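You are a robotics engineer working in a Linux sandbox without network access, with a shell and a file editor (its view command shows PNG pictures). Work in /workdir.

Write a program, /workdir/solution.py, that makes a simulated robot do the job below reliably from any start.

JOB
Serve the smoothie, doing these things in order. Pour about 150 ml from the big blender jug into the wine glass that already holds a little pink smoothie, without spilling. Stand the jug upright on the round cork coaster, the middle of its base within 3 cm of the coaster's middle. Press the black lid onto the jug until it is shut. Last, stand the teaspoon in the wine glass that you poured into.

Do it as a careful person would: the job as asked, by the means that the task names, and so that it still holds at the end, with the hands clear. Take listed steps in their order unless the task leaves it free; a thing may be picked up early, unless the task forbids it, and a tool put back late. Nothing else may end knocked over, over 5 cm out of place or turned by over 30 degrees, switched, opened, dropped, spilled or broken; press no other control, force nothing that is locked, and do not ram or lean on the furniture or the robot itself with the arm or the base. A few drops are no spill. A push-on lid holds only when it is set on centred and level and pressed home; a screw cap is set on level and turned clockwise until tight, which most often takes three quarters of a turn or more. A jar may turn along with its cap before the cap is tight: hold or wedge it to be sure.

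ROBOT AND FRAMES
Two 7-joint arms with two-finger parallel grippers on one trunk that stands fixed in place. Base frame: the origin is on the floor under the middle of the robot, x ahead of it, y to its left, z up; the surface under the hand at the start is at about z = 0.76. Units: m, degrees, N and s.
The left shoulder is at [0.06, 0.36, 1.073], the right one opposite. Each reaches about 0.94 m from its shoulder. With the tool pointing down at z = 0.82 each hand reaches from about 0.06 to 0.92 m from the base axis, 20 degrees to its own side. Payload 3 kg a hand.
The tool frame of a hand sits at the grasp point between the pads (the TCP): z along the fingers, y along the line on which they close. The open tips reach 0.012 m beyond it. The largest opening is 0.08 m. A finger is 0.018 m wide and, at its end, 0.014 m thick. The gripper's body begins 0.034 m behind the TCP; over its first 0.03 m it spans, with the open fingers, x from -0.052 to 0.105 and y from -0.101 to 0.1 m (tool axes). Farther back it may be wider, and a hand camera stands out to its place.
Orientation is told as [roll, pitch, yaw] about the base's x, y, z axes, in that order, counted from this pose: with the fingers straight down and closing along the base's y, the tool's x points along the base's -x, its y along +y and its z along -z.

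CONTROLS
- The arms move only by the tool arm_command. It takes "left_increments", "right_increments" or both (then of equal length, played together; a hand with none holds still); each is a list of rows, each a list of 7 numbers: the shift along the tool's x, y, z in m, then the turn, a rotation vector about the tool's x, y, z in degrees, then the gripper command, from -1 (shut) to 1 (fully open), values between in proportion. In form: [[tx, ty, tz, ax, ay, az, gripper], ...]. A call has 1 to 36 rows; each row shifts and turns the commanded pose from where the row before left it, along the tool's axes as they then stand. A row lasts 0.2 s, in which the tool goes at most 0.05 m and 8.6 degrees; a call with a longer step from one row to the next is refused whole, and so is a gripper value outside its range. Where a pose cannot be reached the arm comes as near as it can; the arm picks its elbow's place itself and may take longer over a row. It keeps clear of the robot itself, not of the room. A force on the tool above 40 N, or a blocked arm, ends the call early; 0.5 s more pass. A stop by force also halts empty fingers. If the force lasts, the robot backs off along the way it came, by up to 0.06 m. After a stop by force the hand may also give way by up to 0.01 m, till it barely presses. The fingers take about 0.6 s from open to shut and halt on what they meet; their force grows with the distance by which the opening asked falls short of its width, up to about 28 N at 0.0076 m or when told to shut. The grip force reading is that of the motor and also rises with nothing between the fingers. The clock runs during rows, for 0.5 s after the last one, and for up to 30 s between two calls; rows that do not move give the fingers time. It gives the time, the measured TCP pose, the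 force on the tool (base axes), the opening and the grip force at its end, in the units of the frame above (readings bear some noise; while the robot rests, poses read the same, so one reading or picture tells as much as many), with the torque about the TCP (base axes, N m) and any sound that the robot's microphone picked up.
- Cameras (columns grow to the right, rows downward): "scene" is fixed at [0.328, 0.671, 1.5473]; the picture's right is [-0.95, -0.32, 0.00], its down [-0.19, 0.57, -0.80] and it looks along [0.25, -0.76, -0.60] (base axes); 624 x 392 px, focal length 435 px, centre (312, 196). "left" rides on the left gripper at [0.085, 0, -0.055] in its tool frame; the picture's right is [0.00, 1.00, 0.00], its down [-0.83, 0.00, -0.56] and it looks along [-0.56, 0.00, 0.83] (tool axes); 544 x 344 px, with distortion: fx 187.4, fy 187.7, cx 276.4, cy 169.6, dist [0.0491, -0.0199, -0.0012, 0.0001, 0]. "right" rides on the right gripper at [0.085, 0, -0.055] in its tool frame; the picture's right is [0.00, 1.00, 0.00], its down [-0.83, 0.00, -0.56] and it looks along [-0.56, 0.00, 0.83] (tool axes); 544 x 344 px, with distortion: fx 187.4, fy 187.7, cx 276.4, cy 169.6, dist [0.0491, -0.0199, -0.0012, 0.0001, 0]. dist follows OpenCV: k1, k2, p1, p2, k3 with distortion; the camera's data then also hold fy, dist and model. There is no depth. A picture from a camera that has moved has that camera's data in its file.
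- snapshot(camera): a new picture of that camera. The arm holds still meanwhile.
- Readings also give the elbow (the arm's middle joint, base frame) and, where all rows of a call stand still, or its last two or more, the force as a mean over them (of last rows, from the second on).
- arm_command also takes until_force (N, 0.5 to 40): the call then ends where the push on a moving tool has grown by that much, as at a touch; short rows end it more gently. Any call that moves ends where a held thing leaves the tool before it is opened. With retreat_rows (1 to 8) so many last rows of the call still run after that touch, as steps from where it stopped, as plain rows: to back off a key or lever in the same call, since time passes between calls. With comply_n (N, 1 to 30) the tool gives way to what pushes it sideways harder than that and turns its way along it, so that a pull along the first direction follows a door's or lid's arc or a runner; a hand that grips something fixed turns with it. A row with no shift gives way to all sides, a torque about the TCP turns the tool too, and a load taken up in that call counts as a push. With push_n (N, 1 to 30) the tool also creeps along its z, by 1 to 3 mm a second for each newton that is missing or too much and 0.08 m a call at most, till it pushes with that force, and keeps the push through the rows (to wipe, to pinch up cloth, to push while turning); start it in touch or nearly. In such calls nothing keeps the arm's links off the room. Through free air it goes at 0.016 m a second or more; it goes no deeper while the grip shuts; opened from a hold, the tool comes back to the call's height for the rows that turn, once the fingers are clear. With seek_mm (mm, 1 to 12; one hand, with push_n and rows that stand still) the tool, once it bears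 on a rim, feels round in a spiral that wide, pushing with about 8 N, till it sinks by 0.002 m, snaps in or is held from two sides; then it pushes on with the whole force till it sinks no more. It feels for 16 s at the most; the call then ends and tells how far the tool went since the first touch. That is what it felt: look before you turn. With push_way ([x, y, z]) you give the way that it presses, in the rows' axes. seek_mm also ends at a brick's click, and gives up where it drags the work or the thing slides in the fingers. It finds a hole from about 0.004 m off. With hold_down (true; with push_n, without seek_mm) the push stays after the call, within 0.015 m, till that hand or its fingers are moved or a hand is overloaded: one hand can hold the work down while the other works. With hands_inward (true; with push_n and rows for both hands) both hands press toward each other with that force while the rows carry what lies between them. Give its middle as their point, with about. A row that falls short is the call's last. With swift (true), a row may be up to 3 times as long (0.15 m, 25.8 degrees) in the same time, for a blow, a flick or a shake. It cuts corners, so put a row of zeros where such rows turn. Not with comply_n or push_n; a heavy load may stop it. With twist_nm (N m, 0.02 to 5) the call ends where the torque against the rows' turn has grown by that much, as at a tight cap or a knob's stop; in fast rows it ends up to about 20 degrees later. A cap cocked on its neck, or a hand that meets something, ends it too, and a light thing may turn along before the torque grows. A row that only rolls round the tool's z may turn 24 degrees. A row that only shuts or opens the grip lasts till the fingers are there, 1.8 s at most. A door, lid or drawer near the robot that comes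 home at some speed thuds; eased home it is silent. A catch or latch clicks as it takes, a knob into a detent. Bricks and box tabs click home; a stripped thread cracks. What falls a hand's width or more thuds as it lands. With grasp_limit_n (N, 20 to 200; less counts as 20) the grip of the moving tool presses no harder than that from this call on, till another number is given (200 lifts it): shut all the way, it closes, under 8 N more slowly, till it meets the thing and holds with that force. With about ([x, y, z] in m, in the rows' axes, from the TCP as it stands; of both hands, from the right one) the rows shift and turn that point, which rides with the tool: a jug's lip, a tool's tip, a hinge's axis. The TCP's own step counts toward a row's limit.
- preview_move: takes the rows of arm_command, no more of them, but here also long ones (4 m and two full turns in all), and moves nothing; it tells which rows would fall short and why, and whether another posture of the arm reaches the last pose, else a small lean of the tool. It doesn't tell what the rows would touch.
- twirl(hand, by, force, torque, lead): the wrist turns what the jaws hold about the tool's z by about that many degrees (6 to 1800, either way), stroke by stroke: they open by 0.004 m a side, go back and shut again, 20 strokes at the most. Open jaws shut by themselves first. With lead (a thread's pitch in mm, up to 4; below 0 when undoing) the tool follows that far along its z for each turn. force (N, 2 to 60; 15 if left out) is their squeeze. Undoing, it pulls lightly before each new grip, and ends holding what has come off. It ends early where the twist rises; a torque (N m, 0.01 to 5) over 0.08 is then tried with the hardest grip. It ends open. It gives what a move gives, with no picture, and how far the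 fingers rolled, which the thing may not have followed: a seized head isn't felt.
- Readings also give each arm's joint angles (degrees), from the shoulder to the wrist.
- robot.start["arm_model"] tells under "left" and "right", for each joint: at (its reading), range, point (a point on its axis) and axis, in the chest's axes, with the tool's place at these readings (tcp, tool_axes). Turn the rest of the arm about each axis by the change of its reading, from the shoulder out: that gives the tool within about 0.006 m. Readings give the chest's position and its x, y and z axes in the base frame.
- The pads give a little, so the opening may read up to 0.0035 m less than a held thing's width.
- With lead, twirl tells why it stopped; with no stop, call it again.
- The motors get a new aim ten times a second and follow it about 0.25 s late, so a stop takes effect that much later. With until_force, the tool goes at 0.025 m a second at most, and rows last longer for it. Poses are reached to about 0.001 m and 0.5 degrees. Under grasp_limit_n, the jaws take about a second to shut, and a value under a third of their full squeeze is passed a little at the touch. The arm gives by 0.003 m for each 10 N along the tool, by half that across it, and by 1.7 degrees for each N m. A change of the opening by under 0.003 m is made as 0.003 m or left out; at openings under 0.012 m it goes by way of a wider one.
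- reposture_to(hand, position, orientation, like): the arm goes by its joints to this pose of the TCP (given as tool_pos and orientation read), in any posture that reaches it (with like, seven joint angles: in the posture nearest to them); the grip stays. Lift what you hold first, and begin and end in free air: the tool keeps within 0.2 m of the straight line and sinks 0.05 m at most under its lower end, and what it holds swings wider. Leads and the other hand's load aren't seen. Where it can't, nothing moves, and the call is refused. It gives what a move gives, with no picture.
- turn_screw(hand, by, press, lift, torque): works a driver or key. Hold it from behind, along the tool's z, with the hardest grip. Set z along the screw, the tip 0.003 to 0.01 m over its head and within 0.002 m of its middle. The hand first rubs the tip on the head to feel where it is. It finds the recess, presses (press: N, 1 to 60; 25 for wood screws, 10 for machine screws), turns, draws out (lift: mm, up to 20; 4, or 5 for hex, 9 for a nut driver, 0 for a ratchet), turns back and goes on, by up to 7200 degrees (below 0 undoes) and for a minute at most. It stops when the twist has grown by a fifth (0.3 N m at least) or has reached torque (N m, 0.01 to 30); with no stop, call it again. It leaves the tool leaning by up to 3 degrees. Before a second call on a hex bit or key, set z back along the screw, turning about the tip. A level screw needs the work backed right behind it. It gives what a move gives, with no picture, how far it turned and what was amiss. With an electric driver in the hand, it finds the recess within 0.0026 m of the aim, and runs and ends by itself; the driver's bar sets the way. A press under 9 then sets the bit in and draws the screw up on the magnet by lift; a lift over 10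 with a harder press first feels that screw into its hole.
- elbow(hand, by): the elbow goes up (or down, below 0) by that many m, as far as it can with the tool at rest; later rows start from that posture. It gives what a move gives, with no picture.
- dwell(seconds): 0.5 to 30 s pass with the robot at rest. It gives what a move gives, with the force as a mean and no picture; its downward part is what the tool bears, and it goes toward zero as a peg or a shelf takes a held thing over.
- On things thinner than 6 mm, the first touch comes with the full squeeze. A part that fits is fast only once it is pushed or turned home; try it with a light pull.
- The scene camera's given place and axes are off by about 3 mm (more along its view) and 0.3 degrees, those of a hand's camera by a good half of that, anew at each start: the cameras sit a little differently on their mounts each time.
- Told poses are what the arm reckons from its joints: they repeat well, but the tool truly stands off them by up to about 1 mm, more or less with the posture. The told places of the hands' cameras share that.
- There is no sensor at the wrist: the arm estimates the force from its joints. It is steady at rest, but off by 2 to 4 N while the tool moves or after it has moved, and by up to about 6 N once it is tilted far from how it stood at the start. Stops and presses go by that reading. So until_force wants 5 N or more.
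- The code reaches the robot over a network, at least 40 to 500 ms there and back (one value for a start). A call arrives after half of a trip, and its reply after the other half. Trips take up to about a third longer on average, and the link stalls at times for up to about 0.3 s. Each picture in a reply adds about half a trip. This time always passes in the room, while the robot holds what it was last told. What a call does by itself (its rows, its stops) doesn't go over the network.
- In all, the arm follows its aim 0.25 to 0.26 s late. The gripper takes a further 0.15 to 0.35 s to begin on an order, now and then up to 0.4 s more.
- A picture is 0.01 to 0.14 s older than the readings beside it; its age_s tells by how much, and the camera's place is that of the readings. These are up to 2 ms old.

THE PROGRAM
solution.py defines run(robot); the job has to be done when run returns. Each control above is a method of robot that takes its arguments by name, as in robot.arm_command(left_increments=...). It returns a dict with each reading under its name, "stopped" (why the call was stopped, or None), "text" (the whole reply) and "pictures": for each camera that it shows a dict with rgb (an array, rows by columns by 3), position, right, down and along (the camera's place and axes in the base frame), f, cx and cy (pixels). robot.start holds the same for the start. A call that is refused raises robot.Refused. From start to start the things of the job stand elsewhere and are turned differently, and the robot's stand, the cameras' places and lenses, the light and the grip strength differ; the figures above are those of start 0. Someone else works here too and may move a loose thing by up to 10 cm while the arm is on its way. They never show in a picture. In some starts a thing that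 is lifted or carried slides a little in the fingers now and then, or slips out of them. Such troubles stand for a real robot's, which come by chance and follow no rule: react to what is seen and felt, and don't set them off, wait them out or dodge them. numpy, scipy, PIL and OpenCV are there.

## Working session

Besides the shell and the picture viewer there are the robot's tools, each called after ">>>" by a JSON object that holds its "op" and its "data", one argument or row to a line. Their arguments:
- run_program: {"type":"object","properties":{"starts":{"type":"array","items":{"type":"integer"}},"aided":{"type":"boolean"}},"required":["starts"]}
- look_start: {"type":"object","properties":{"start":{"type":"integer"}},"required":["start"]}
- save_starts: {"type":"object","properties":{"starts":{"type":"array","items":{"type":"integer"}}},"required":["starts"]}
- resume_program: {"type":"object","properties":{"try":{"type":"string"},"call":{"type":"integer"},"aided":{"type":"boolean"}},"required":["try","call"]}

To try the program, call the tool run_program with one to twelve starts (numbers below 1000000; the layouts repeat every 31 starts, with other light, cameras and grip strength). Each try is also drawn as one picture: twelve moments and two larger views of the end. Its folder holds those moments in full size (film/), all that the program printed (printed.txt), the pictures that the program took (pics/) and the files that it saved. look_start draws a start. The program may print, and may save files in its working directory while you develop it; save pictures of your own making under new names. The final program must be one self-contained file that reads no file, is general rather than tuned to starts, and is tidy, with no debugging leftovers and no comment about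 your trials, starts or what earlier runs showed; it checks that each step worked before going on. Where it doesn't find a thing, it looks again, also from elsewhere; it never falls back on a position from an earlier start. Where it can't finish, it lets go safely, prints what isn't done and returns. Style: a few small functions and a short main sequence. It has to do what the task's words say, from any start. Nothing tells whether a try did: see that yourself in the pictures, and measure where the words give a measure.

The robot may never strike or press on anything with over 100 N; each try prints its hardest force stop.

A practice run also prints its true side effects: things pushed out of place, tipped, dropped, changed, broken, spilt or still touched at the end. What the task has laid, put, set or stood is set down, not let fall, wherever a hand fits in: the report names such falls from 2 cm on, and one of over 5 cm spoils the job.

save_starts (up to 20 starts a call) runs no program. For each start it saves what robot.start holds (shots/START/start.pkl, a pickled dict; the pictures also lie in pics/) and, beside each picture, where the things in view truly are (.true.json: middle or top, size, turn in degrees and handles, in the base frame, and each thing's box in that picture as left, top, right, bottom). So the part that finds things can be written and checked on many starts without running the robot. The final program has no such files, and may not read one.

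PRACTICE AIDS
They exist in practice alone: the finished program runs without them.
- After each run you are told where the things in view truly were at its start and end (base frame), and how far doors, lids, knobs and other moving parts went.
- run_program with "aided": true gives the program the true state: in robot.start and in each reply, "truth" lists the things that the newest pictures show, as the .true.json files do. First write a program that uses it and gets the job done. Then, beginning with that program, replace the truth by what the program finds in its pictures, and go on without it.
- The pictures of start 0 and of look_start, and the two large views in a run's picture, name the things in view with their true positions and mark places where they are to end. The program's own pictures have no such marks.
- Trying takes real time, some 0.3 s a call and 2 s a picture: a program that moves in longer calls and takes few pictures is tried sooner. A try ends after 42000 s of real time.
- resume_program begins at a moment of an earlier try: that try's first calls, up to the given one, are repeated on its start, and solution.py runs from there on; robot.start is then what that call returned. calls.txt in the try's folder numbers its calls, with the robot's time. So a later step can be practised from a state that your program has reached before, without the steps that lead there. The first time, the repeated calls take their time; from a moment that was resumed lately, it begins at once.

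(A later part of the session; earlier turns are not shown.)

```bash
cd /workdir && cat src/40_steps.py
```

```text
# ---------------------------------------------------------------- looking around

# x, y, z and heading for the left hand, and mirrored for the right: all out of the other arm's way
LOOKOUTS = [(0.34, 0.38, 1.32, -10), (0.62, 0.42, 1.25, -70), (0.3, 0.5, 1.2, -40), (0.5, 0.55, 1.3, -50)]


class Job:
    """The arms, and what is known so far."""

    def __init__(self, robot):
        self.arms = self.left, self.right = Arm(robot, "left"), Arm(robot, "right")
        self.jug = self.lid = None  # where they last stood on the table
        self.aloft = False  # whether the left hand has the jug
        self.level, self.wanted = A_LITTLE, None  # the height of the smoothie in the glass, and the ml to be in it

    def find_glass(self, views):
        """Find the glass, with the jug masked, which is just as pink."""
        jug = self.left.pose @ self.left.hold if self.aloft else self.jug
        for view in views:
            view.hide(jug.place(rings([0.055, 0.075], [0.0, 0.225])))
        return find_glass(views, self.level)

    def jug_posts(self):
        return [(self.jug.at, 0.066), (self.jug.at - 0.11 * self.jug.axes[:, 0], 0.022)]


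def locate(arm, finder, name):
    """Find a thing with this hand's camera: from where it is, else from other places."""
    thing = finder([arm.look()])
    for x, y, z, heading in LOOKOUTS:
        if thing is None:
            arm.come(down([x, -arm.sign * y, z], -arm.sign * heading))
            thing = finder([arm.look()])
    if thing is None:
        raise Failed(f"the {name} was not found")
    return thing


def close_in(arm, finder, name, approach, thing=None):
    """Approach a thing and look again, till it is still as it was last seen."""
    thing = thing or locate(arm, finder, name)
    for _ in range(5):
        approach(thing)
        there, before, thing = arm.pose, thing, locate(arm, finder, name)
        distance, angle = before.gap(thing)
        if distance < 0.015 and angle < 10 and apart(there.at, arm.pose.at) < 0.01:
            return thing
    raise Failed(f"the {name} was never seen twice in one place")


def survey(left, right):
    """Look down on the middle of the table, to learn where there is room."""
    right.look()
    right.park()
    for spot in ([0.48, 0.14, 1.3], [0.67, 0.1, 1.21]):
        left.come(down(spot, -10))
        left.look()


# ---------------------------------------------------------------- handling the jug

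def side_grip(roll, skew):
    return Pose([-0.119, 0.003, 0.145], turn(-skew * UP) @ turn(-roll * Y) @ np.c_[UP, X, Y])


# Grips on the handle, in the jug's frame. The jug is too heavy to stay upright in a plain PINCH, which
# holds it only when tipped, near its balance; rolled fingers JAM the handle and carry it upright.
TOP_GRIP, PINCH, JAM = down([-0.1, 0, 0.2]), side_grip(5, 19), side_grip(40, 16)
LIP, TOE = np.array([0.069, 0, 0.225]), np.array([0.047, 0, 0])
BALANCE = 55  # the tilt at which the pinched jug leaves the table
CARRY = 0.995  # height of the jug's foot on its way
# Points that the jug needs free to stand and to tip over its toe.
SWEEP = np.r_[0.035 * ROUND[::6], [[x, y, z] for x in np.linspace(0.12, 0.24, 5)
                                   for y in np.linspace(-0.06, 0.06, 5) for z in (0.55 * x + 0.01, 0.18)]]


def handy(left, place, share=0.0):
    """A heading for the spout that suits the left arm at this place; shares of -1 and 1 are its limits."""
    reach = left.reach(place)
    middle = left.bearing(place) + np.interp(reach, [0.4, 0.6, 0.8], [25, -8, -35])
    return middle + share * np.interp(reach, [0.63, 0.8], [25, 8])


def leaning(stand, tilt):
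    """The jug's pose when it is tipped over its toe from a standing pose."""
    axes = stand.axes @ turn(tilt * Y)
    return Pose(stand.at + (stand.axes - axes) @ TOE, axes)


def tipping_place(left, right, known, glass):
    """Where the jug has room to tip: if it may be, at the first of the places known to be free."""
    places = np.r_[known, np.mgrid[0.42:0.68:0.02, -0.16:0.2:0.02, TABLE:TABLE:1j].reshape(3, -1).T]
    places, shares = np.repeat(places, 9, 0), np.tile(np.linspace(-1, 1, 9), len(places))
    stands = Pose(places, turn(handy(left, places, shares)[:, None] * UP))
    points = stands.place(SWEEP)
    room = np.max([view.room(points) for view in left.overviews + right.overviews], 0)
    room[apart(points, known[0]) < 0.045] = 1
    room = np.min([room, apart(points, glass.at) - 0.05, points[..., 1] + 0.26], (0, 2))
    away = apart(places, known[0])
    best = np.argmax(np.minimum(room, 0.025) - 0.003 * shares ** 2 - 0.007 * (away > 0) - 0.005 * away)
    print("PLACE", places[best], shares[best], room[best].round(3), room[:9].max().round(3))  # DEBUG
    return Pose(stands.at[best], stands.axes[best])


def over_handle(right, jug):
    grip = jug @ TOP_GRIP
    return down(grip.at + 0.1 * UP, right.can_head(jug.heading, grip.at))


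def inspect_jug(job):
    """Find the standing jug's pose from close above."""
    left, right = job.arms
    floor = job.jug.at[2] if job.jug else TABLE
    left.park()
    job.jug = close_in(right, lambda views: find_jug(views, floor), "jug",
                       lambda jug: right.come(over_handle(right, jug)), job.jug)


def turn_jug(job):
    """Turn the jug where it stands, by the top of its handle, till the left hand can take it."""
    left, right = job.arms
    for _ in range(4):
        jug, wanted = job.jug, handy(left, job.jug.at)
        if handy(left, jug.at, -1.2) < jug.heading < handy(left, jug.at, 1.2):
            return
        hover = over_handle(right, jug)
        wanted = right.can_head(wanted, (standing(jug.at, wanted) @ TOP_GRIP).at)
        right.jaws(0.066)
        right.come(hover)
        if not right.feel(hover + -0.1 * UP, 8):
            right.jaws(0)
            if right.width > 0.012:
                headings = np.linspace(right.can_head(jug.heading, hover.at), wanted, 36)
                right.go(*[standing(jug.at, heading) @ TOP_GRIP for heading in headings])
                job.jug = standing(jug.at, wanted)
        right.let_go(0.066)
        inspect_jug(job)
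    raise Failed("the jug could not be turned")


def grasp_jug(job, grip, tilt):
    """Shut the left hand on the handle of the standing jug, for carrying it at this tilt."""
    def put_back():
        carry_over(left, job.jug, tilt)
        set_down(job, job.jug, tilt)

    left, right = job.arms
    for _ in range(4):
        turn_jug(job)
        right.park(job.jug.at)
        left.jaws(0.06)
        left.come((job.jug @ grip).backed(0.07))
        seen = find_jug([left.look(), right.look()], job.jug.at[2], job.jug)
        if seen is not None and apart(seen.at, job.jug.at) < 0.02:
            left.go((seen @ grip).backed(0.05))
            if not left.feel(seen @ grip, 10):
                with suppress(Failed):
                    left.take(seen, (0.015, 0.05), put_back)
                    job.jug, job.aloft = seen, True
                    return
            left.let_go()
        inspect_jug(job)
    raise Failed("the jug's handle could not be grasped")


def see_held_jug(left, right):
    """Measure how the jug now hangs in the left hand."""
    left.hold = follow_jug([left.look(), right.look()], left)


def carry_over(left, stand, tilt):
    """Raise the jug, and take it to high above a standing pose."""
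    held = left.pose @ left.hold
    above = leaning(Pose(at_height(stand.at, CARRY), stand.axes), tilt)
    left.carry(Pose(at_height(held.at, max(held.at[2], above.at[2])), held.axes), above, pace=0.6)


def lower_over(job, stand, tilt, height):
    see_held_jug(*job.arms)
    job.left.carry(leaning(stand + height * UP, tilt), pace=0.5)


def set_down(job, stand, tilt):
    """Lower the jug till its toe touches, right it, and let go."""
    left, right = job.arms
    right.park(stand.at)
    if (left.pose @ left.hold).at[2] > TABLE + 0.18:
        lower_over(job, stand, tilt, 0.09)
    lower_over(job, stand, tilt, 0.015)
    if not left.feel(left.pose + -0.04 * UP, 7):
        raise Failed("the jug did not touch down")
    if tilt:
        gap = (left.pose @ left.hold).place(TOE[None])[0, 2] - stand.at[2]
        left.carry(*[leaning(stand + s * gap * UP, s * tilt) for s in np.linspace(1, 0, 13)[1:]], pace=0.5)
    job.jug, job.aloft = stand, False
    left.let_go()


def pick_up_upright(job):
    left, right = job.arms
    grasp_jug(job, JAM, 0)
    left.go(left.pose + 0.03 * UP, pace=0.15)
    see_held_jug(left, right)
    left.carry(Pose(at_height(job.jug.at, CARRY), job.jug.axes), pace=0.5)
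    see_held_jug(left, right)


def pick_up_tipped(job):
    """Move the jug to where it has room, tip it over its toe till it hangs in balance, and lift it."""
    left, right = job.arms
    inspect_jug(job)
    for _ in range(3):
        pick_up_upright(job)
        stand = tipping_place(left, right, [job.jug.at], locate(right, job.find_glass, "glass"))
        carry_over(left, stand, 0)
        set_down(job, stand, 0)
        grasp_jug(job, PINCH, BALANCE)
        if apart(job.jug.at, stand.at) < 0.02:
            left.carry(*[leaning(job.jug, tilt) for tilt in np.linspace(0, BALANCE, 13)[1:]], pace=0.5)
            return carry_over(left, job.jug, BALANCE)
        job.aloft = False
        left.let_go()
    raise Failed("the jug did not stay where it was put")


def land_by_coaster(job, tilt):
    """Set the held jug down on the coaster or, if it is tipped and lacks room there, elsewhere."""
    def approach(coaster):
        nonlocal stand
        stand = standing(coaster.at, handy(left, coaster.at))
        if tilt:
            stand = tipping_place(left, right, [coaster.at, job.jug.at], glass)
        carry_over(left, stand, tilt)
        right.park(coaster.at)

    left, right = job.arms
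    right.park(job.jug.at)
    carry_over(left, job.jug, tilt)
    stand, glass = None, locate(right, job.find_glass, "glass")
    for _ in range(3):
        coaster = close_in(right, find_coaster, "coaster", approach)
        lower_over(job, stand, tilt, 0.09)
        if apart((find_coaster([right.look()]) or coaster).at, coaster.at) < 0.015:
            set_down(job, stand, tilt)
            return coaster
    raise Failed("the coaster would not stay in one place")


def stand_jug(job):
    """Land the jug, and carry it upright till it stands in the middle of the coaster."""
    if job.aloft:
        coaster = land_by_coaster(job, BALANCE)
    else:
        coaster = None
    for _ in range(3):
        inspect_jug(job)
        coaster = find_coaster([job.right.look()]) or coaster
        print("JUG OFF COASTER", coaster and job.jug.at - coaster.at)  # DEBUG
        if coaster and apart(job.jug.at, coaster.at) < 0.018:
            return
        pick_up_upright(job)
        coaster = land_by_coaster(job, 0)
    raise Failed("the jug would not stand on the coaster")


# ---------------------------------------------------------------- pouring

SERVING = 150  # ml
# The lip holds the smoothie back, and then lets it go in a gush that only tipping back cuts off.
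GUSH = 40  # ml a second
DASH = 7  # degrees of tipping back


def spouting(glass, heading, tilt):
    """The jug's pose with its lip just over the glass."""
    axes = standing(glass.at, heading, tilt).axes
    lip = glass.at - 0.012 * toward(heading) + (0.222 + 0.001 * max(0.0, 70 - tilt)) * UP
    return Pose(lip - axes @ LIP, axes)


def pouring_heading(left, glass):
    return left.bearing(glass.at) + np.interp(left.reach(glass.at), [0.87, 0.96], [-14, -28])


def dash(left, shift, further, seconds):
    """Shift the jug, tip it about its lip, wait, and tip it back to `further` degrees beyond where it was."""
    steps = [0] + [(DASH + further) / 4] * 4 + [0] * round(seconds / 0.2) + [-DASH / 2] * 2 + [0] * 2
    rows = np.c_[np.zeros((len(steps), 3)), np.outer(steps, left.hold.axes[:, 1])]
    rows[0, :3] = shift @ left.pose.axes
    if stopped := left.command(rows, about=left.hold.place(LIP[None])[0].tolist())["stopped"]:
        raise Failed(f"the pouring hand was {stopped}")


def pour_dashes(job, glass, heading):
    """Pour in dashes, each a little steeper and too short to overshoot, for as long as the glass is there."""
    left, right = job.arms
    for _ in range(24):
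        views = [left.look(), right.look()]
        left.hold = follow_jug(views, left)
        if not (seen := measure_glass(views[1], glass, job.level)):
            return
        glass, job.level = seen
        job.wanted = job.wanted or millilitres(job.level) + SERVING
        held, missing = left.pose @ left.hold, job.wanted - millilitres(job.level)
        miss = (spouting(glass, heading, held.tilt).place(LIP[None]) - held.place(LIP[None]))[0]
        print("POUR tilt %.1f missing %.0f miss" % (held.tilt, missing), (miss * 1000).round())  # DEBUG
        if missing < 10 or held.tilt > 90:
            return
        if np.linalg.norm(miss) > 0.018:
            left.carry(spouting(glass, heading, held.tilt), pace=0.3)
        else:
            dash(left, 0.7 * miss, np.clip(missing / 25, 2, 4), np.clip(missing / GUSH - 0.5, 0, 2))


def pour(job):
    def approach(glass):
        heading = pouring_heading(left, glass)
        right.park(glass.at)
        left.carry(spouting(glass, heading, 58) + 0.11 * UP, pace=0.6)
        right.come(right.watching(glass.at, heading - 62, 0.21, 1.09, 50))

    left, right = job.arms
    if not job.jug:
        survey(left, right)
    pick_up_tipped(job)
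    for _ in range(3):
        glass = close_in(right, job.find_glass, "glass", approach)
        heading = pouring_heading(left, glass)
        for height in (0.04, 0.0):
            see_held_jug(left, right)
            left.carry(spouting(glass, heading, 60) + height * UP, pace=0.5)
        pour_dashes(job, glass, heading)
        left.carry(spouting(glass, heading, 60), spouting(glass, heading, 58) + 0.02 * UP, pace=0.5)
        if job.wanted and millilitres(job.level) > job.wanted - 20:
            return
    raise Failed("too little came out of the jug")


# ---------------------------------------------------------------- the lid

KNOB = 0.035  # height of the grip on the knob over the lid's foot
ON_RIM, SUNK = 0.258, 0.252  # that grip's height over the jug's foot when the lid is caught on the rim, and when it is in
PROBES = np.r_[np.zeros((1, 3)), 0.005 * ROUND[::6], 0.01 * ROUND[::3]]


def take_lid(job):
    def approach(lid):
        left.rise(1.06)
        left.come(left.roomiest(lid.at + 0.13 * UP, 0, 90, job.jug_posts() + [(glass.at, 0.04)]))

    left = job.left
    glass = locate(left, job.find_glass, "glass")
    left.jaws(0.08)
    job.lid = close_in(left, find_lid, "lid", approach)
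    grip = Pose(job.lid.at + KNOB * UP, left.pose.axes)
    left.go(grip + 0.08 * UP)
    if left.feel(grip, 8):
        raise Failed("the hand met something on its way to the lid's knob")
    left.take(job.lid, (0.034, 0.044), lambda: left.lay_down(grip))
    left.rise(1.1)


def shut_jug(job):
    """Set the lid on the jug, feel for the place where it sinks in, and press till it snaps."""
    def approach(jug):
        left.go(Pose(at_height(jug.at, 1.1), left.pose.axes), Pose(jug.at + (ON_RIM + 0.04) * UP, left.pose.axes))

    left, right = job.arms
    left.park()
    right.come(right.watching(job.jug.at, -100, 0.24, 1.14, 25))
    take_lid(job)
    jug = close_in(right, lambda views: find_jug(views, job.jug.at[2]), "jug", approach, job.jug)
    for probe in PROBES:
        over = Pose(jug.at + probe + (ON_RIM + 0.01) * UP, left.pose.axes)
        left.go(left.aloft(left.pose, over.at[2]), over)
        left.heard = ""
        left.feel(over + -0.03 * UP, 6)
        print("LID touch", (probe * 1000).round(), (left.pose.at - jug.at)[2].round(4))  # DEBUG
        if not left.holding:
            raise Failed("the lid left the fingers")
        if left.pose.at[2] < jug.at[2] + SUNK:
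            left.command([np.zeros(6)] * 15, push_n=30)
            print("LID pressed", (left.pose.at - jug.at).round(4), left.heard)  # DEBUG
            if "snap" in left.heard:
                left.let_go(0.08)
                return left.park()
    raise Failed("the lid did not snap shut")


# ---------------------------------------------------------------- the spoon

HANDOVER = down([0.52, 0, 1.15], 80, 50)
SPOON_END = np.array([-0.053, 0, 0.011])  # where the left hand takes over, in the right hand's frame
SPOON_REACH = 0.128  # from there to the tip of the bowl
LEAN = 10  # degrees off the upright at which the spoon goes into the glass


def take_spoon(job):
    def grip_for(spoon):
        return right.roomiest(spoon.place(np.array([[0.005, 0, 0.0135]]))[0], spoon.heading, 48, posts)

    def approach(spoon):
        posts.extend((at, 0.036) for at in find_glassware(right.overviews[-1], spoon.at))
        right.rise(1.0)
        right.come(grip_for(spoon) + 0.21 * UP)
        if right.feel(grip_for(spoon) + 0.1 * UP, 6):
            raise Failed("the hand met something on its way to the spoon")

    right, posts = job.right, job.jug_posts()
    right.park()
    right.jaws(0.05)
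    spoon = close_in(right, find_spoon, "spoon", approach)
    grip = Pose(grip_for(spoon).at, right.pose.axes)
    print("SPOON skew", round(wrapped(grip.heading - spoon.heading)), [p[0].round(3) for p in posts[2:]])  # DEBUG
    right.go(grip + 0.09 * UP)
    if right.feel(grip, 7) and right.pose.at[2] > grip.at[2] + 0.004:
        raise Failed("the hand met something on its way to the spoon")
    right.take(spoon, (0.001, 0.012), lambda: right.lay_down(grip))
    return spoon


def hand_over_spoon(job, spoon, tip):
    """Pass the spoon to the left hand, so that it hangs nearly upright when that hand is tipped by `tip`."""
    left, right = job.arms
    end = down(HANDOVER.place(SPOON_END[None])[0], 80, 50 - 90 - tip + LEAN)
    right.come(HANDOVER)
    left.jaws(0.04)
    left.come(end.backed(0.06))
    left.go(end, pace=0.4)
    left.take(spoon, (0.001, 0.014), lambda: left.lay_down(down(job.lid.at + [-0.06, 0, 0.07], 0, 50 - tip + LEAN)))
    right.let_go(0.048)
    left.go(left.pose + [0, 0.15, 0.06])
    right.park()


def stand_spoon(job):
    def dipped(glass, height):
        """The left hand's pose with the spoon's tip at this height, in line with the glass."""
        heading = left.bearing(glass.at)
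        along = down(glass.at, heading, LEAN).axes[:, 2]
        return down(glass.at + height * UP - SPOON_REACH * along, heading + 180, -tip)

    def approach(glass):
        left.come(dipped(glass, 0.3), 1.25)
        left.go(dipped(glass, 0.24), pace=0.5)

    left, right = job.arms
    left.park()
    glass = locate(left, job.find_glass, "glass")
    tip = np.interp(left.reach(glass.at), [0.8, 0.96], [10, 55])
    hand_over_spoon(job, take_spoon(job), tip)
    glass = close_in(left, job.find_glass, "glass", approach, glass)
    left.go(dipped(glass, 0.22), dipped(glass, 0.125), pace=0.3)
    left.feel(dipped(glass, 0.1), 5)
    left.let_go(0.04)
    left.jaws(0.08)
    left.park(glass.at)
    locate(left, job.find_glass, "glass")
    if find_spoon([left.look()]) or find_spoon([right.look()]):
        raise Failed("the spoon lies on the table")


# ---------------------------------------------------------------- the job

STEPS = [(pour, "pouring 150 ml into the glass"), (stand_jug, "standing the jug on the coaster"),
         (shut_jug, "pressing the lid on"), (stand_spoon, "standing the spoon in the glass")]


def recover(job):
    """Put back what the hands still hold, and get them clear."""
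    for arm in sorted(job.arms, key=lambda arm: arm.holding):
        with suppress(Failed, arm.robot.Refused):
            if arm.holding:
                arm.put_back()
            elif arm.pose.at[2] < CLEAR - 0.01 or arm.width < 0.03:
                arm.let_go()
            arm.park()
    job.aloft = job.aloft and job.left.holding


def attempt(step, job):
    for _ in range(3):
        try:
            step(job)
            return True
        except (Failed, job.left.robot.Refused) as trouble:
            print(f"Trouble: {trouble}.")
            recover(job)
    return False


def run(robot):
    job = Job(robot)
    for done, (step, _) in enumerate(STEPS):
        if not attempt(step, job):
            print("Not done: " + "; ".join(name for _, name in STEPS[done:]) + ".")
            return
    print("The smoothie is served.")
```

```bash
cd /workdir && cat src/30_round.py src/35_jug.py && ls dev runs | head -150
```

```text
# ---------------------------------------------------------------- finding the round things

# Inner radius of the wine glass by height over the table, from the bottom of its bowl to its mouth.
BOWL_HEIGHTS = np.array([94, 100, 108, 116, 125, 135, 145, 155, 165, 180, 200]) / 1000
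BOWL_RADII = np.array([0, 19, 27.5, 32.3, 35.3, 36.9, 37.3, 37, 36.3, 34.7, 32.3]) / 1000
A_LITTLE = 0.116  # the level in the glass before pouring


def rings(radii, heights):
    """Points on circles round the z axis."""
    points = np.asarray(radii)[..., None, None] * ROUND + np.asarray(heights)[..., None, None] * UP
    return points.reshape(*points.shape[:-3], -1, 3)


def outline_score(views, body, judge, share):
    """A function that tells, for places of a convex body, what the judge makes of the colours across its outline."""
    return lambda at: np.mean([np.nan_to_num(judge(*view.across_outline(at[:, None] + body, share))).mean(-1)
                               for view in views], 0)


def fit_round(views, body, match, edge):
    """Where on the table a round body fits best, and how well: first by its colours, then by its edge."""
    rough = TABLE_GRID[outline_score(views, body, match, 0.25)(TABLE_GRID).argmax()]
    at = search(outline_score(views, body, edge, 0.07), rough, [0.01, 0.01, 0], count=100)[0]
    return at, outline_score(views, body, match, 0.15)(at[None])[0]


def smoothie_body(level):
    heights = BOWL_HEIGHTS[0] + (np.asarray(level)[..., None] - BOWL_HEIGHTS[0]) * np.linspace(0, 1, 6) ** 2
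    return rings(np.interp(heights, BOWL_HEIGHTS, BOWL_RADII), heights)


def pink_edge(inside, outside):
    return np.tanh((inside - outside)[..., PINK] / 0.2)


def pale_edge(inside, outside):
    return np.tanh((inside - outside)[..., PALE] / 0.15)


def blue_edge(inside, outside):
    return np.tanh((inside - outside)[..., BLUE] / 0.04)


def believed(pose, fit, least):
    return pose if fit > least else None


def find_glass(views, level):
    def match(inside, outside):
        return likeness(inside, 0.18, -0.035, 0.08) * (outside[..., PINK] < 0.08) - (outside[..., PINK] > 0.12)
    at, fit = fit_round(views, smoothie_body(level), match, pink_edge)
    return believed(standing(at, 0), fit, 0.33)


def find_coaster(views):
    def match(inside, outside):
        even = likeness(inside - np.roll(inside, 7, -2), 0.0, 0.0, 0.02)
        return even * likeness(inside, 0.0, -0.14, 0.08) * blue_edge(inside, outside)
    at, fit = fit_round(views, rings([0.05], [0.005]), match, blue_edge)
    return believed(standing(at + 0.006 * UP, 0), fit, 0.27)


def find_lid(views):
    def edge(inside, outside):
        return np.tanh((inside - outside)[..., DARK] / 0.14)

    def match(inside, outside):
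        return likeness(inside, 0.0, 0.0, 0.1) * edge(inside, outside)
    at, fit = fit_round(views, rings([0.0735, 0.0735], [0.016, 0.022]), match, edge)
    return believed(standing(at, 0), fit, 0.3)


def find_glassware(view, place):
    """The clear glasses round a place: a tumbler by its dark rim, an empty wine glass by its pale bowl."""
    places = place + np.mgrid[-0.17:0.17:0.004, -0.17:0.17:0.004, 0:0:1j].reshape(3, -1).T
    inside, rim, outside = (view.read(places[:, None] + rings([r], [0.15]))[..., DARK] for r in (0.024, 0.031, 0.038))
    tumbler = vote(rim - np.maximum(inside, outside), 0.03)
    bowl = outline_score([view], smoothie_body(0.2), blue_edge, 0.12)(places)
    return [places[fit.argmax()] for fit, least in ((tumbler, 0.3), (bowl, 0.7)) if fit.max() > least]


def measure_glass(view, glass, level):
    """The glass's exact place and the level in it, seen from the side; None if it isn't about there."""
    def score(trials):
        body = smoothie_body(trials[:, 3]) + trials[:, None, :3]
        return np.nan_to_num(pink_edge(*view.across_outline(body, 0.06))).mean(-1)
    best, fit = search(score, [*glass.at, level], [0.008, 0.008, 0, 0.03], rounds=9)
    return believed((standing(best[:3], 0), best[3]), fit, 0.25)


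def millilitres(level):
    heights = np.linspace(BOWL_HEIGHTS[0], level, 200)
    return 1e6 * np.pi * np.mean(np.interp(heights, BOWL_HEIGHTS, BOWL_RADII) ** 2) * (level - heights[0])


# ---------------------------------------------------------------- finding the jug and the spoon

def handle_line():
    knots = np.array([[-72, -95, -114, -120, -118, -113.5, -102.5, -84.5, -62], [0] * 9,
                      [204, 205.5, 193, 168, 140, 114, 93.5, 79, 72]]).T / 1000
    return CubicSpline(np.arange(9), knots)(np.linspace(0, 8, 25))


# The jug's parts as tubes, with the spout along x: middle line, radii, and the colour that shows the edge.
WALL = np.linspace(0.045, 0.215, 18)
HANDLE = (handle_line(), 0.0105, PALE)
JUG = [(WALL[:, None] * UP, 0.0516 + 0.091 * WALL, PALE),
       (WALL[:13, None] * UP, 0.045 + 0.091 * WALL[:13], PINK),
       (0.07 * ROUND[2:-1] + 0.222 * UP, 0.004, PALE),
       (0.036 * ROUND[::2] + 0.016 * UP, 0.016, DARK), HANDLE]


def tube_outline(centres, radii, eye):
    """Points on the outline of a tube as seen from `eye`, and their outward normals."""
    steps, radii = np.gradient(centres, axis=0), np.broadcast_to(radii, len(centres))[:, None]
    axis, slope = unit(steps), -np.gradient(radii, axis=0) / np.linalg.norm(steps, axis=1, keepdims=True)
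    along = ((eye - centres) * axis).sum(1, keepdims=True)
    across = eye - centres - along * axis
    facing = (radii - slope * along) / np.linalg.norm(across, axis=1, keepdims=True)
    sideways = np.sqrt(np.maximum(0, 1 - slope ** 2 - facing ** 2)) * np.cross(axis, unit(across))
    normals = slope * axis + facing * unit(across) + np.array([sideways, -sideways])
    return (centres + radii * normals).reshape(-1, 3), normals.reshape(-1, 3) * np.tile(sideways.any(1), 2)[:, None]


def edge_score(views, tubes, near, blur):
    """A function that tells, for poses close to `near`, how well the tubes' outlines lie on edges."""
    probes = []
    for view in views:
        eye = near.inverse().place(view.eye[None])[0]
        for centres, radii, colour in tubes:
            points, normals = tube_outline(centres, radii, eye)
            steps = normals * np.maximum(blur, np.linalg.norm(points - eye, axis=1, keepdims=True) / 200)
            probes.append((view, points - steps, points + steps, colour))

    def score(poses):
        return np.mean([vote((view.read(poses.place(inner)) - view.read(poses.place(outer)))[..., colour], 0.05)
                        for view, inner, outer, colour in probes], 0)
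    return score


def adjust(views, tubes, pose, pivot, spread):
    """Fit a pose by shifts along and turns about a pivot's axes, each of about that spread; tells the fit too."""
    def moved(shares):
        change = shares * spread
        return pivot @ Pose(change[..., :3], turn(change[..., 3:])) @ (pivot.inverse() @ pose)

    best = np.zeros(6)
    for blur, reach in ((0.005, 1.0), (0.0025, 0.5), (0.001, 0.25)):
        edges = edge_score(views, tubes, moved(best), blur)
        best, fit = search(lambda shares: edges(moved(shares)) - 0.003 * (shares ** 2).sum(-1), best, reach, 7, 200)
    return moved(best), fit


def find_jug(views, floor, jug=None):
    """The standing jug: near a guess, or else anywhere, by its pink body and then by its handle."""
    if jug is None:
        places = TABLE_GRID + (floor - TABLE) * UP
        at = places[np.argmax(outline_score(views, rings([0.05, 0.058], [0.05, 0.14]), pink_edge, 0.25)(places)
                              + outline_score(views, rings([0.056, 0.074], [0.05, 0.222]), pale_edge, 0.06)(places))]
        jug = adjust(views, JUG[:-1], standing(at, 0), standing(at, 0), [0.012, 0.012, 0, 0, 0, 0])[0]
        jug = max((standing(jug.at, heading) for heading in range(-180, 180, 3)),
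                  key=lambda pose: edge_score(views, [HANDLE], pose, 0.002)(Pose(pose.at[None], pose.axes[None]))[0])
    return believed(*adjust(views, JUG, jug, jug, [0.008, 0.008, 0, 0, 0, 6]), 0.5 if len(views) == 1 else 0.2)


def follow_jug(views, left):
    """How the jug sits in the left hand, which has a rough idea of it."""
    jug = adjust(views, JUG, left.pose @ left.hold, left.pose, [0.01, 0.003, 0.006, 10, 10, 10])[0]
    return left.pose.inverse() @ jug


# The spoon from the tip of its bowl to the end of its handle, which points along x.
SPOON_LINE = np.linspace(-0.066, 0.068, 28)[:, None] * X + 0.008 * UP
SPOON_RADII = np.interp(SPOON_LINE[:, 0], [-0.07, -0.06, -0.045, -0.032, -0.018, 0.01, 0.065],
                        [0.003, 0.011, 0.0145, 0.012, 0.003, 0.0025, 0.0045])


def find_spoon(views):
    """The lying spoon: a grey bowl on the wood, with a grey handle that has wood on both sides."""
    def grey(inside, outside):
        return likeness(outside, -0.03, -0.2, 0.1) * np.tanh((inside - outside)[..., BLUE] / 0.08)

    def bowl(inside, outside):
        return likeness(inside, 0.0, -0.02, 0.12) * grey(inside, outside)

    def laid(trials):
        """The poses for trials that give the place of the bowl and the heading."""
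        return Pose(trials * [1, 1, 0] + TABLE * UP + 0.045 * toward(trials[..., 2]), turn(trials[..., 2:] * UP))

    def score(trials):
        poses, margin, fits = laid(trials), (SPOON_RADII + 0.007)[:, None] * Y, []
        for view in views:
            middle, one, other = (view.read(poses.place(SPOON_LINE + side * margin)) for side in (0, -1, 1))
            fits.append(np.nan_to_num(np.minimum(grey(middle, one), grey(middle, other))).mean(-1))
        return np.mean(fits, 0) * on_bowl(trials * [1, 1, 0] + TABLE * UP)

    on_bowl = outline_score(views, rings([0.012, 0.012], [0.003, 0.009]) * [1.5, 1.5, 1], bowl, 0.6)
    trials = np.array([[x, y, heading] for x, y, _ in TABLE_GRID[np.argsort(on_bowl(TABLE_GRID))[-60:]]
                       for heading in range(0, 360, 4)])
    best, fit = search(score, trials[score(trials).argmax()], [0.008, 0.008, 6])
    spoon = adjust(views, [(SPOON_LINE, SPOON_RADII, BLUE)], laid(best), laid(best), [0.008, 0.004, 0, 0, 0, 4])[0]
    return believed(spoon, fit, 0.28)
dev:
aid.py
aid_all.py
aid_jug.py
base.py
cam.py
e1.py
e10.py
e11.py
e12.py
e13.py
e2.py
e3.py
e4.py
e5.py
e6.py
e7.py
e8.py
e9.py
ex.py
j1.py
j2.py
j3.py
j4.py
j5.py
j6.py
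j7.py
jugdata.py
kin.py
lab.py
layouts.py
log.py
mont.py
p1.py
p10.py
p11.py
p2.py
p3.py
p4.py
p5.py
p6.py
p7.py
p8.py
p9.py
peek.py
plan0.py
plan1.py
pour1.py
quiet.py
show.sh
src_old
t_all.py
t_cal.py
t_cal2.py
t_col.py
t_follow.py
t_jug.py
t_level.py
t_plan.py
t_round.py
t_wood.py
tab.py
tab2.py
v1.py
v2.py
v3.py
x1.py
x10.py
x11.py
x2.py
x3.py
x4.py
x5.py
x6.py
x7.py
x8.py
x9.py

runs:
003_start0
004_start25
005_start25
006_start25
007_start25
008_start25
009_start25
010_start25
011_start25
012_start25
013_start25
014_start25
015_start25
016_start25
017_start25
018_start0
019_start0
020_start0
021_start0
022_start1
022_start10
022_start11
022_start12
022_start2
022_start3
022_start4
022_start5
022_start6
022_start7
022_start8
022_start9
023_start3
023_start8
024_start8
025_start8
026_start21
026_start8
027_start21
027_start8
028_start8
029_start8
030_start0
030_start10
030_start13
030_start15
030_start2
030_start27
030_start4
030_start6
031_start21
031_start6
032_start21
033_start21
034_start21
035_start21
036_start21
037_start11
037_start2
```

```bash
cd /workdir && for f in dev/log.py dev/quiet.py dev/peek.py dev/x8.py dev/x9.py dev/show.sh dev/v1.py dev/v2.py dev/v3.py; do echo "=== $f"; cat $f; done
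```

```text
=== dev/log.py

# ---- practice only: logging
import pickle, sys, traceback
np.set_printoptions(precision=4, suppress=True, linewidth=200)
LOG=[]; ARMS={}; NCALL=[0]
def _stack(): return '>'.join(f.name for f in traceback.extract_stack() if f.name not in('<module>','_stack','call','look','run','_run','<lambda>','<listcomp>') and 'solution' in f.filename)
class Spy:
    def __init__(s,r): s.r=r; s.start=r.start; s.Refused=r.Refused; s.last=r.start
    def __getattr__(s,n):
        def call(**kw):
            NCALL[0]+=1
            try: r=getattr(s.r,n)(**kw)
            except s.r.Refused as e: print('REFUSED',NCALL[0],n,e,str(kw)[:0]); raise
            s.last={**s.last,**r}
            if n=='snapshot':
                p=r['pictures'][kw['camera']]; p['truth']=r.get('truth'); p['n']=NCALL[0]
                LOG.append(dict(n=NCALL[0],cam=kw['camera'],where=_stack(),r={k:v for k,v in s.last.items() if k not in('pictures','text','arm_model')},pic={k:v for k,v in p.items() if k!='rgb'},shift=ARMS[kw['camera']].shift if kw['camera'] in ARMS else None,hold=None if 'left' not in ARMS or ARMS['left'].hold is None else (ARMS['left'].hold.at,ARMS['left'].hold.axes)))
            elif n!='preview_move':
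                h=kw.get('hand') or ('right' if 'right_increments' in kw else 'left')
                print('  %3d %5.1f'%(NCALL[0],r['time']),_stack(),h[0],len(kw.get(h+'_increments',[])),'p',r[h+'_tool_pos'],'q',[round(x) for x in r[h+'_joint angles']],'F',r[h+'_contact_force'],'w',r[h+'_gripper_width'],r[h+'_gripper_force'],r.get('stopped') and 'STOP '+r['stopped'][:70] or '',r.get('heard') and 'HEARD %s'%r['heard'] or '')
            return r
        return call
_init=Arm.__init__
def _i(s,robot,side): _init(s,robot,side); ARMS[side]=s; print('shift',side,s.shift)
Arm.__init__=_i
_run=run
def run(robot):
    try: _run(Spy(robot))
    except Exception as e: print('FAILED',repr(e)); traceback.print_exc(file=sys.stdout)
    finally: pickle.dump(LOG,open('log.pkl','wb'))
FIT=[0]
def believed(pose,fit,least):
    FIT[0]=fit; name=sys._getframe(1).f_code.co_name; p=pose[0] if isinstance(pose,tuple) else pose
    print('      %s fit %.2f'%(name,fit),'' if fit>least else 'NO',p.at.round(3),'%.0f'%p.heading)
    return pose if fit>least else None
=== dev/quiet.py

import builtins
_f=open('full.txt','w')
def print(*a,**k):
    k.pop('file',None); builtins.print(*a,file=_f,flush=True,**k)
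    if a and isinstance(a[0],str) and not a[0].startswith(('  ','shift')): builtins.print(*a,**k)
=== dev/peek.py

_let=Arm.let_go
def _let2(s,*a):
    if sys._getframe(1).f_code.co_name=='stand_spoon': s.look()
    _let(s,*a)
Arm.let_go=_let2
=== dev/x8.py

def _run(robot):
    job=Job(robot); inspect_jug(job); job.right.park()
    print('lid',attempt(shut_jug,job)); print('spoon',attempt(stand_spoon,job))
=== dev/x9.py

def _job(robot):
    global camera_shift
    camera_shift=lambda *a: np.zeros(3)
    robot.start={**robot.start,'pictures':{'left':None,'right':None}}
    job=Job(robot)
    for a in job.arms: a.opening=0 if a.width<0.045 else a.width
    return job
def _run(robot):
    job=_job(robot); job.right.park(); job.jug=true_jug([job.right.look()])
    print('spoon',attempt(stand_spoon,job))
=== dev/show.sh
#!/bin/bash
# show.sh run [from] [to]: compact log
awk -v a=${2:-0} -v b=${3:-9999} '{ if ($0 ~ /^ +[0-9]+ +[0-9.]+ /) n=$1; if (n+0>=a && n+0<=b) print }' /workdir/runs/$1/full.txt | sed -E 's/>go>command//; s/>command//; s/([a-z_]+>)+([a-z_]+>[a-z_]+) /\2 /; s/, / /g; s/STOP stopped in row/STOP/' | cut -c1-${W:-175}
=== dev/v1.py
from lab import *
run=sys.argv[1]; pats=sys.argv[2].split(','); ims=[]
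for e in load_run(run):
    if any((p==str(e['n'])) if p.isdigit() else (p in e['where']) for p in pats): ims.append(label(cv2.imread(e['file']),'%d %s %s'%(e['n'],e['cam'],e['where'][-40:])))
grid(ims[-int(sys.argv[4]) if len(sys.argv)>4 else 0:],int(sys.argv[3]) if len(sys.argv)>3 else 3)
=== dev/v2.py
from jugdata import *
for e in load_run(sys.argv[1]):
    if int(sys.argv[2])<=e['n']<=int(sys.argv[3]):
        J=jug_truth(e)
        if J is None: continue
        g=J.inverse()@pose_of(G,e['r'],'left')
        print(e['n'],e['cam'],e['where'][-40:],J.at,'h %.1f t %.1f'%(J.heading,J.tilt),'tcp',(g.at*1000).round(1) if np.linalg.norm(g.at)<0.3 else '')
=== dev/v3.py
from jugdata import *
for run in sys.argv[1:]:
  out=[]; last=''
  for e in load_run(run):
    if e['cam']!='left' or e['hold'] is None: continue
    J=jug_truth(e)
    if J is None: continue
    T=pose_of(G,e['r'],'left'); g=J.inverse()@T
    if np.linalg.norm(g.at)>0.25: continue
    bar=(T.inverse()@J).place(handle_line()); k=np.argmin(np.linalg.norm(bar,axis=1)); d=unit(bar[k+1]-bar[k-1]); c=bar[k]-d*bar[k,0]/d[0]
    out.append('%d:t%.0f w%.0f z%.0f h%.0f'%(e['n'],J.tilt,e['r']['left_gripper_width']*1000,c[2]*1000,g.at[2]*1000))
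  print(run,' | '.join(out))
```

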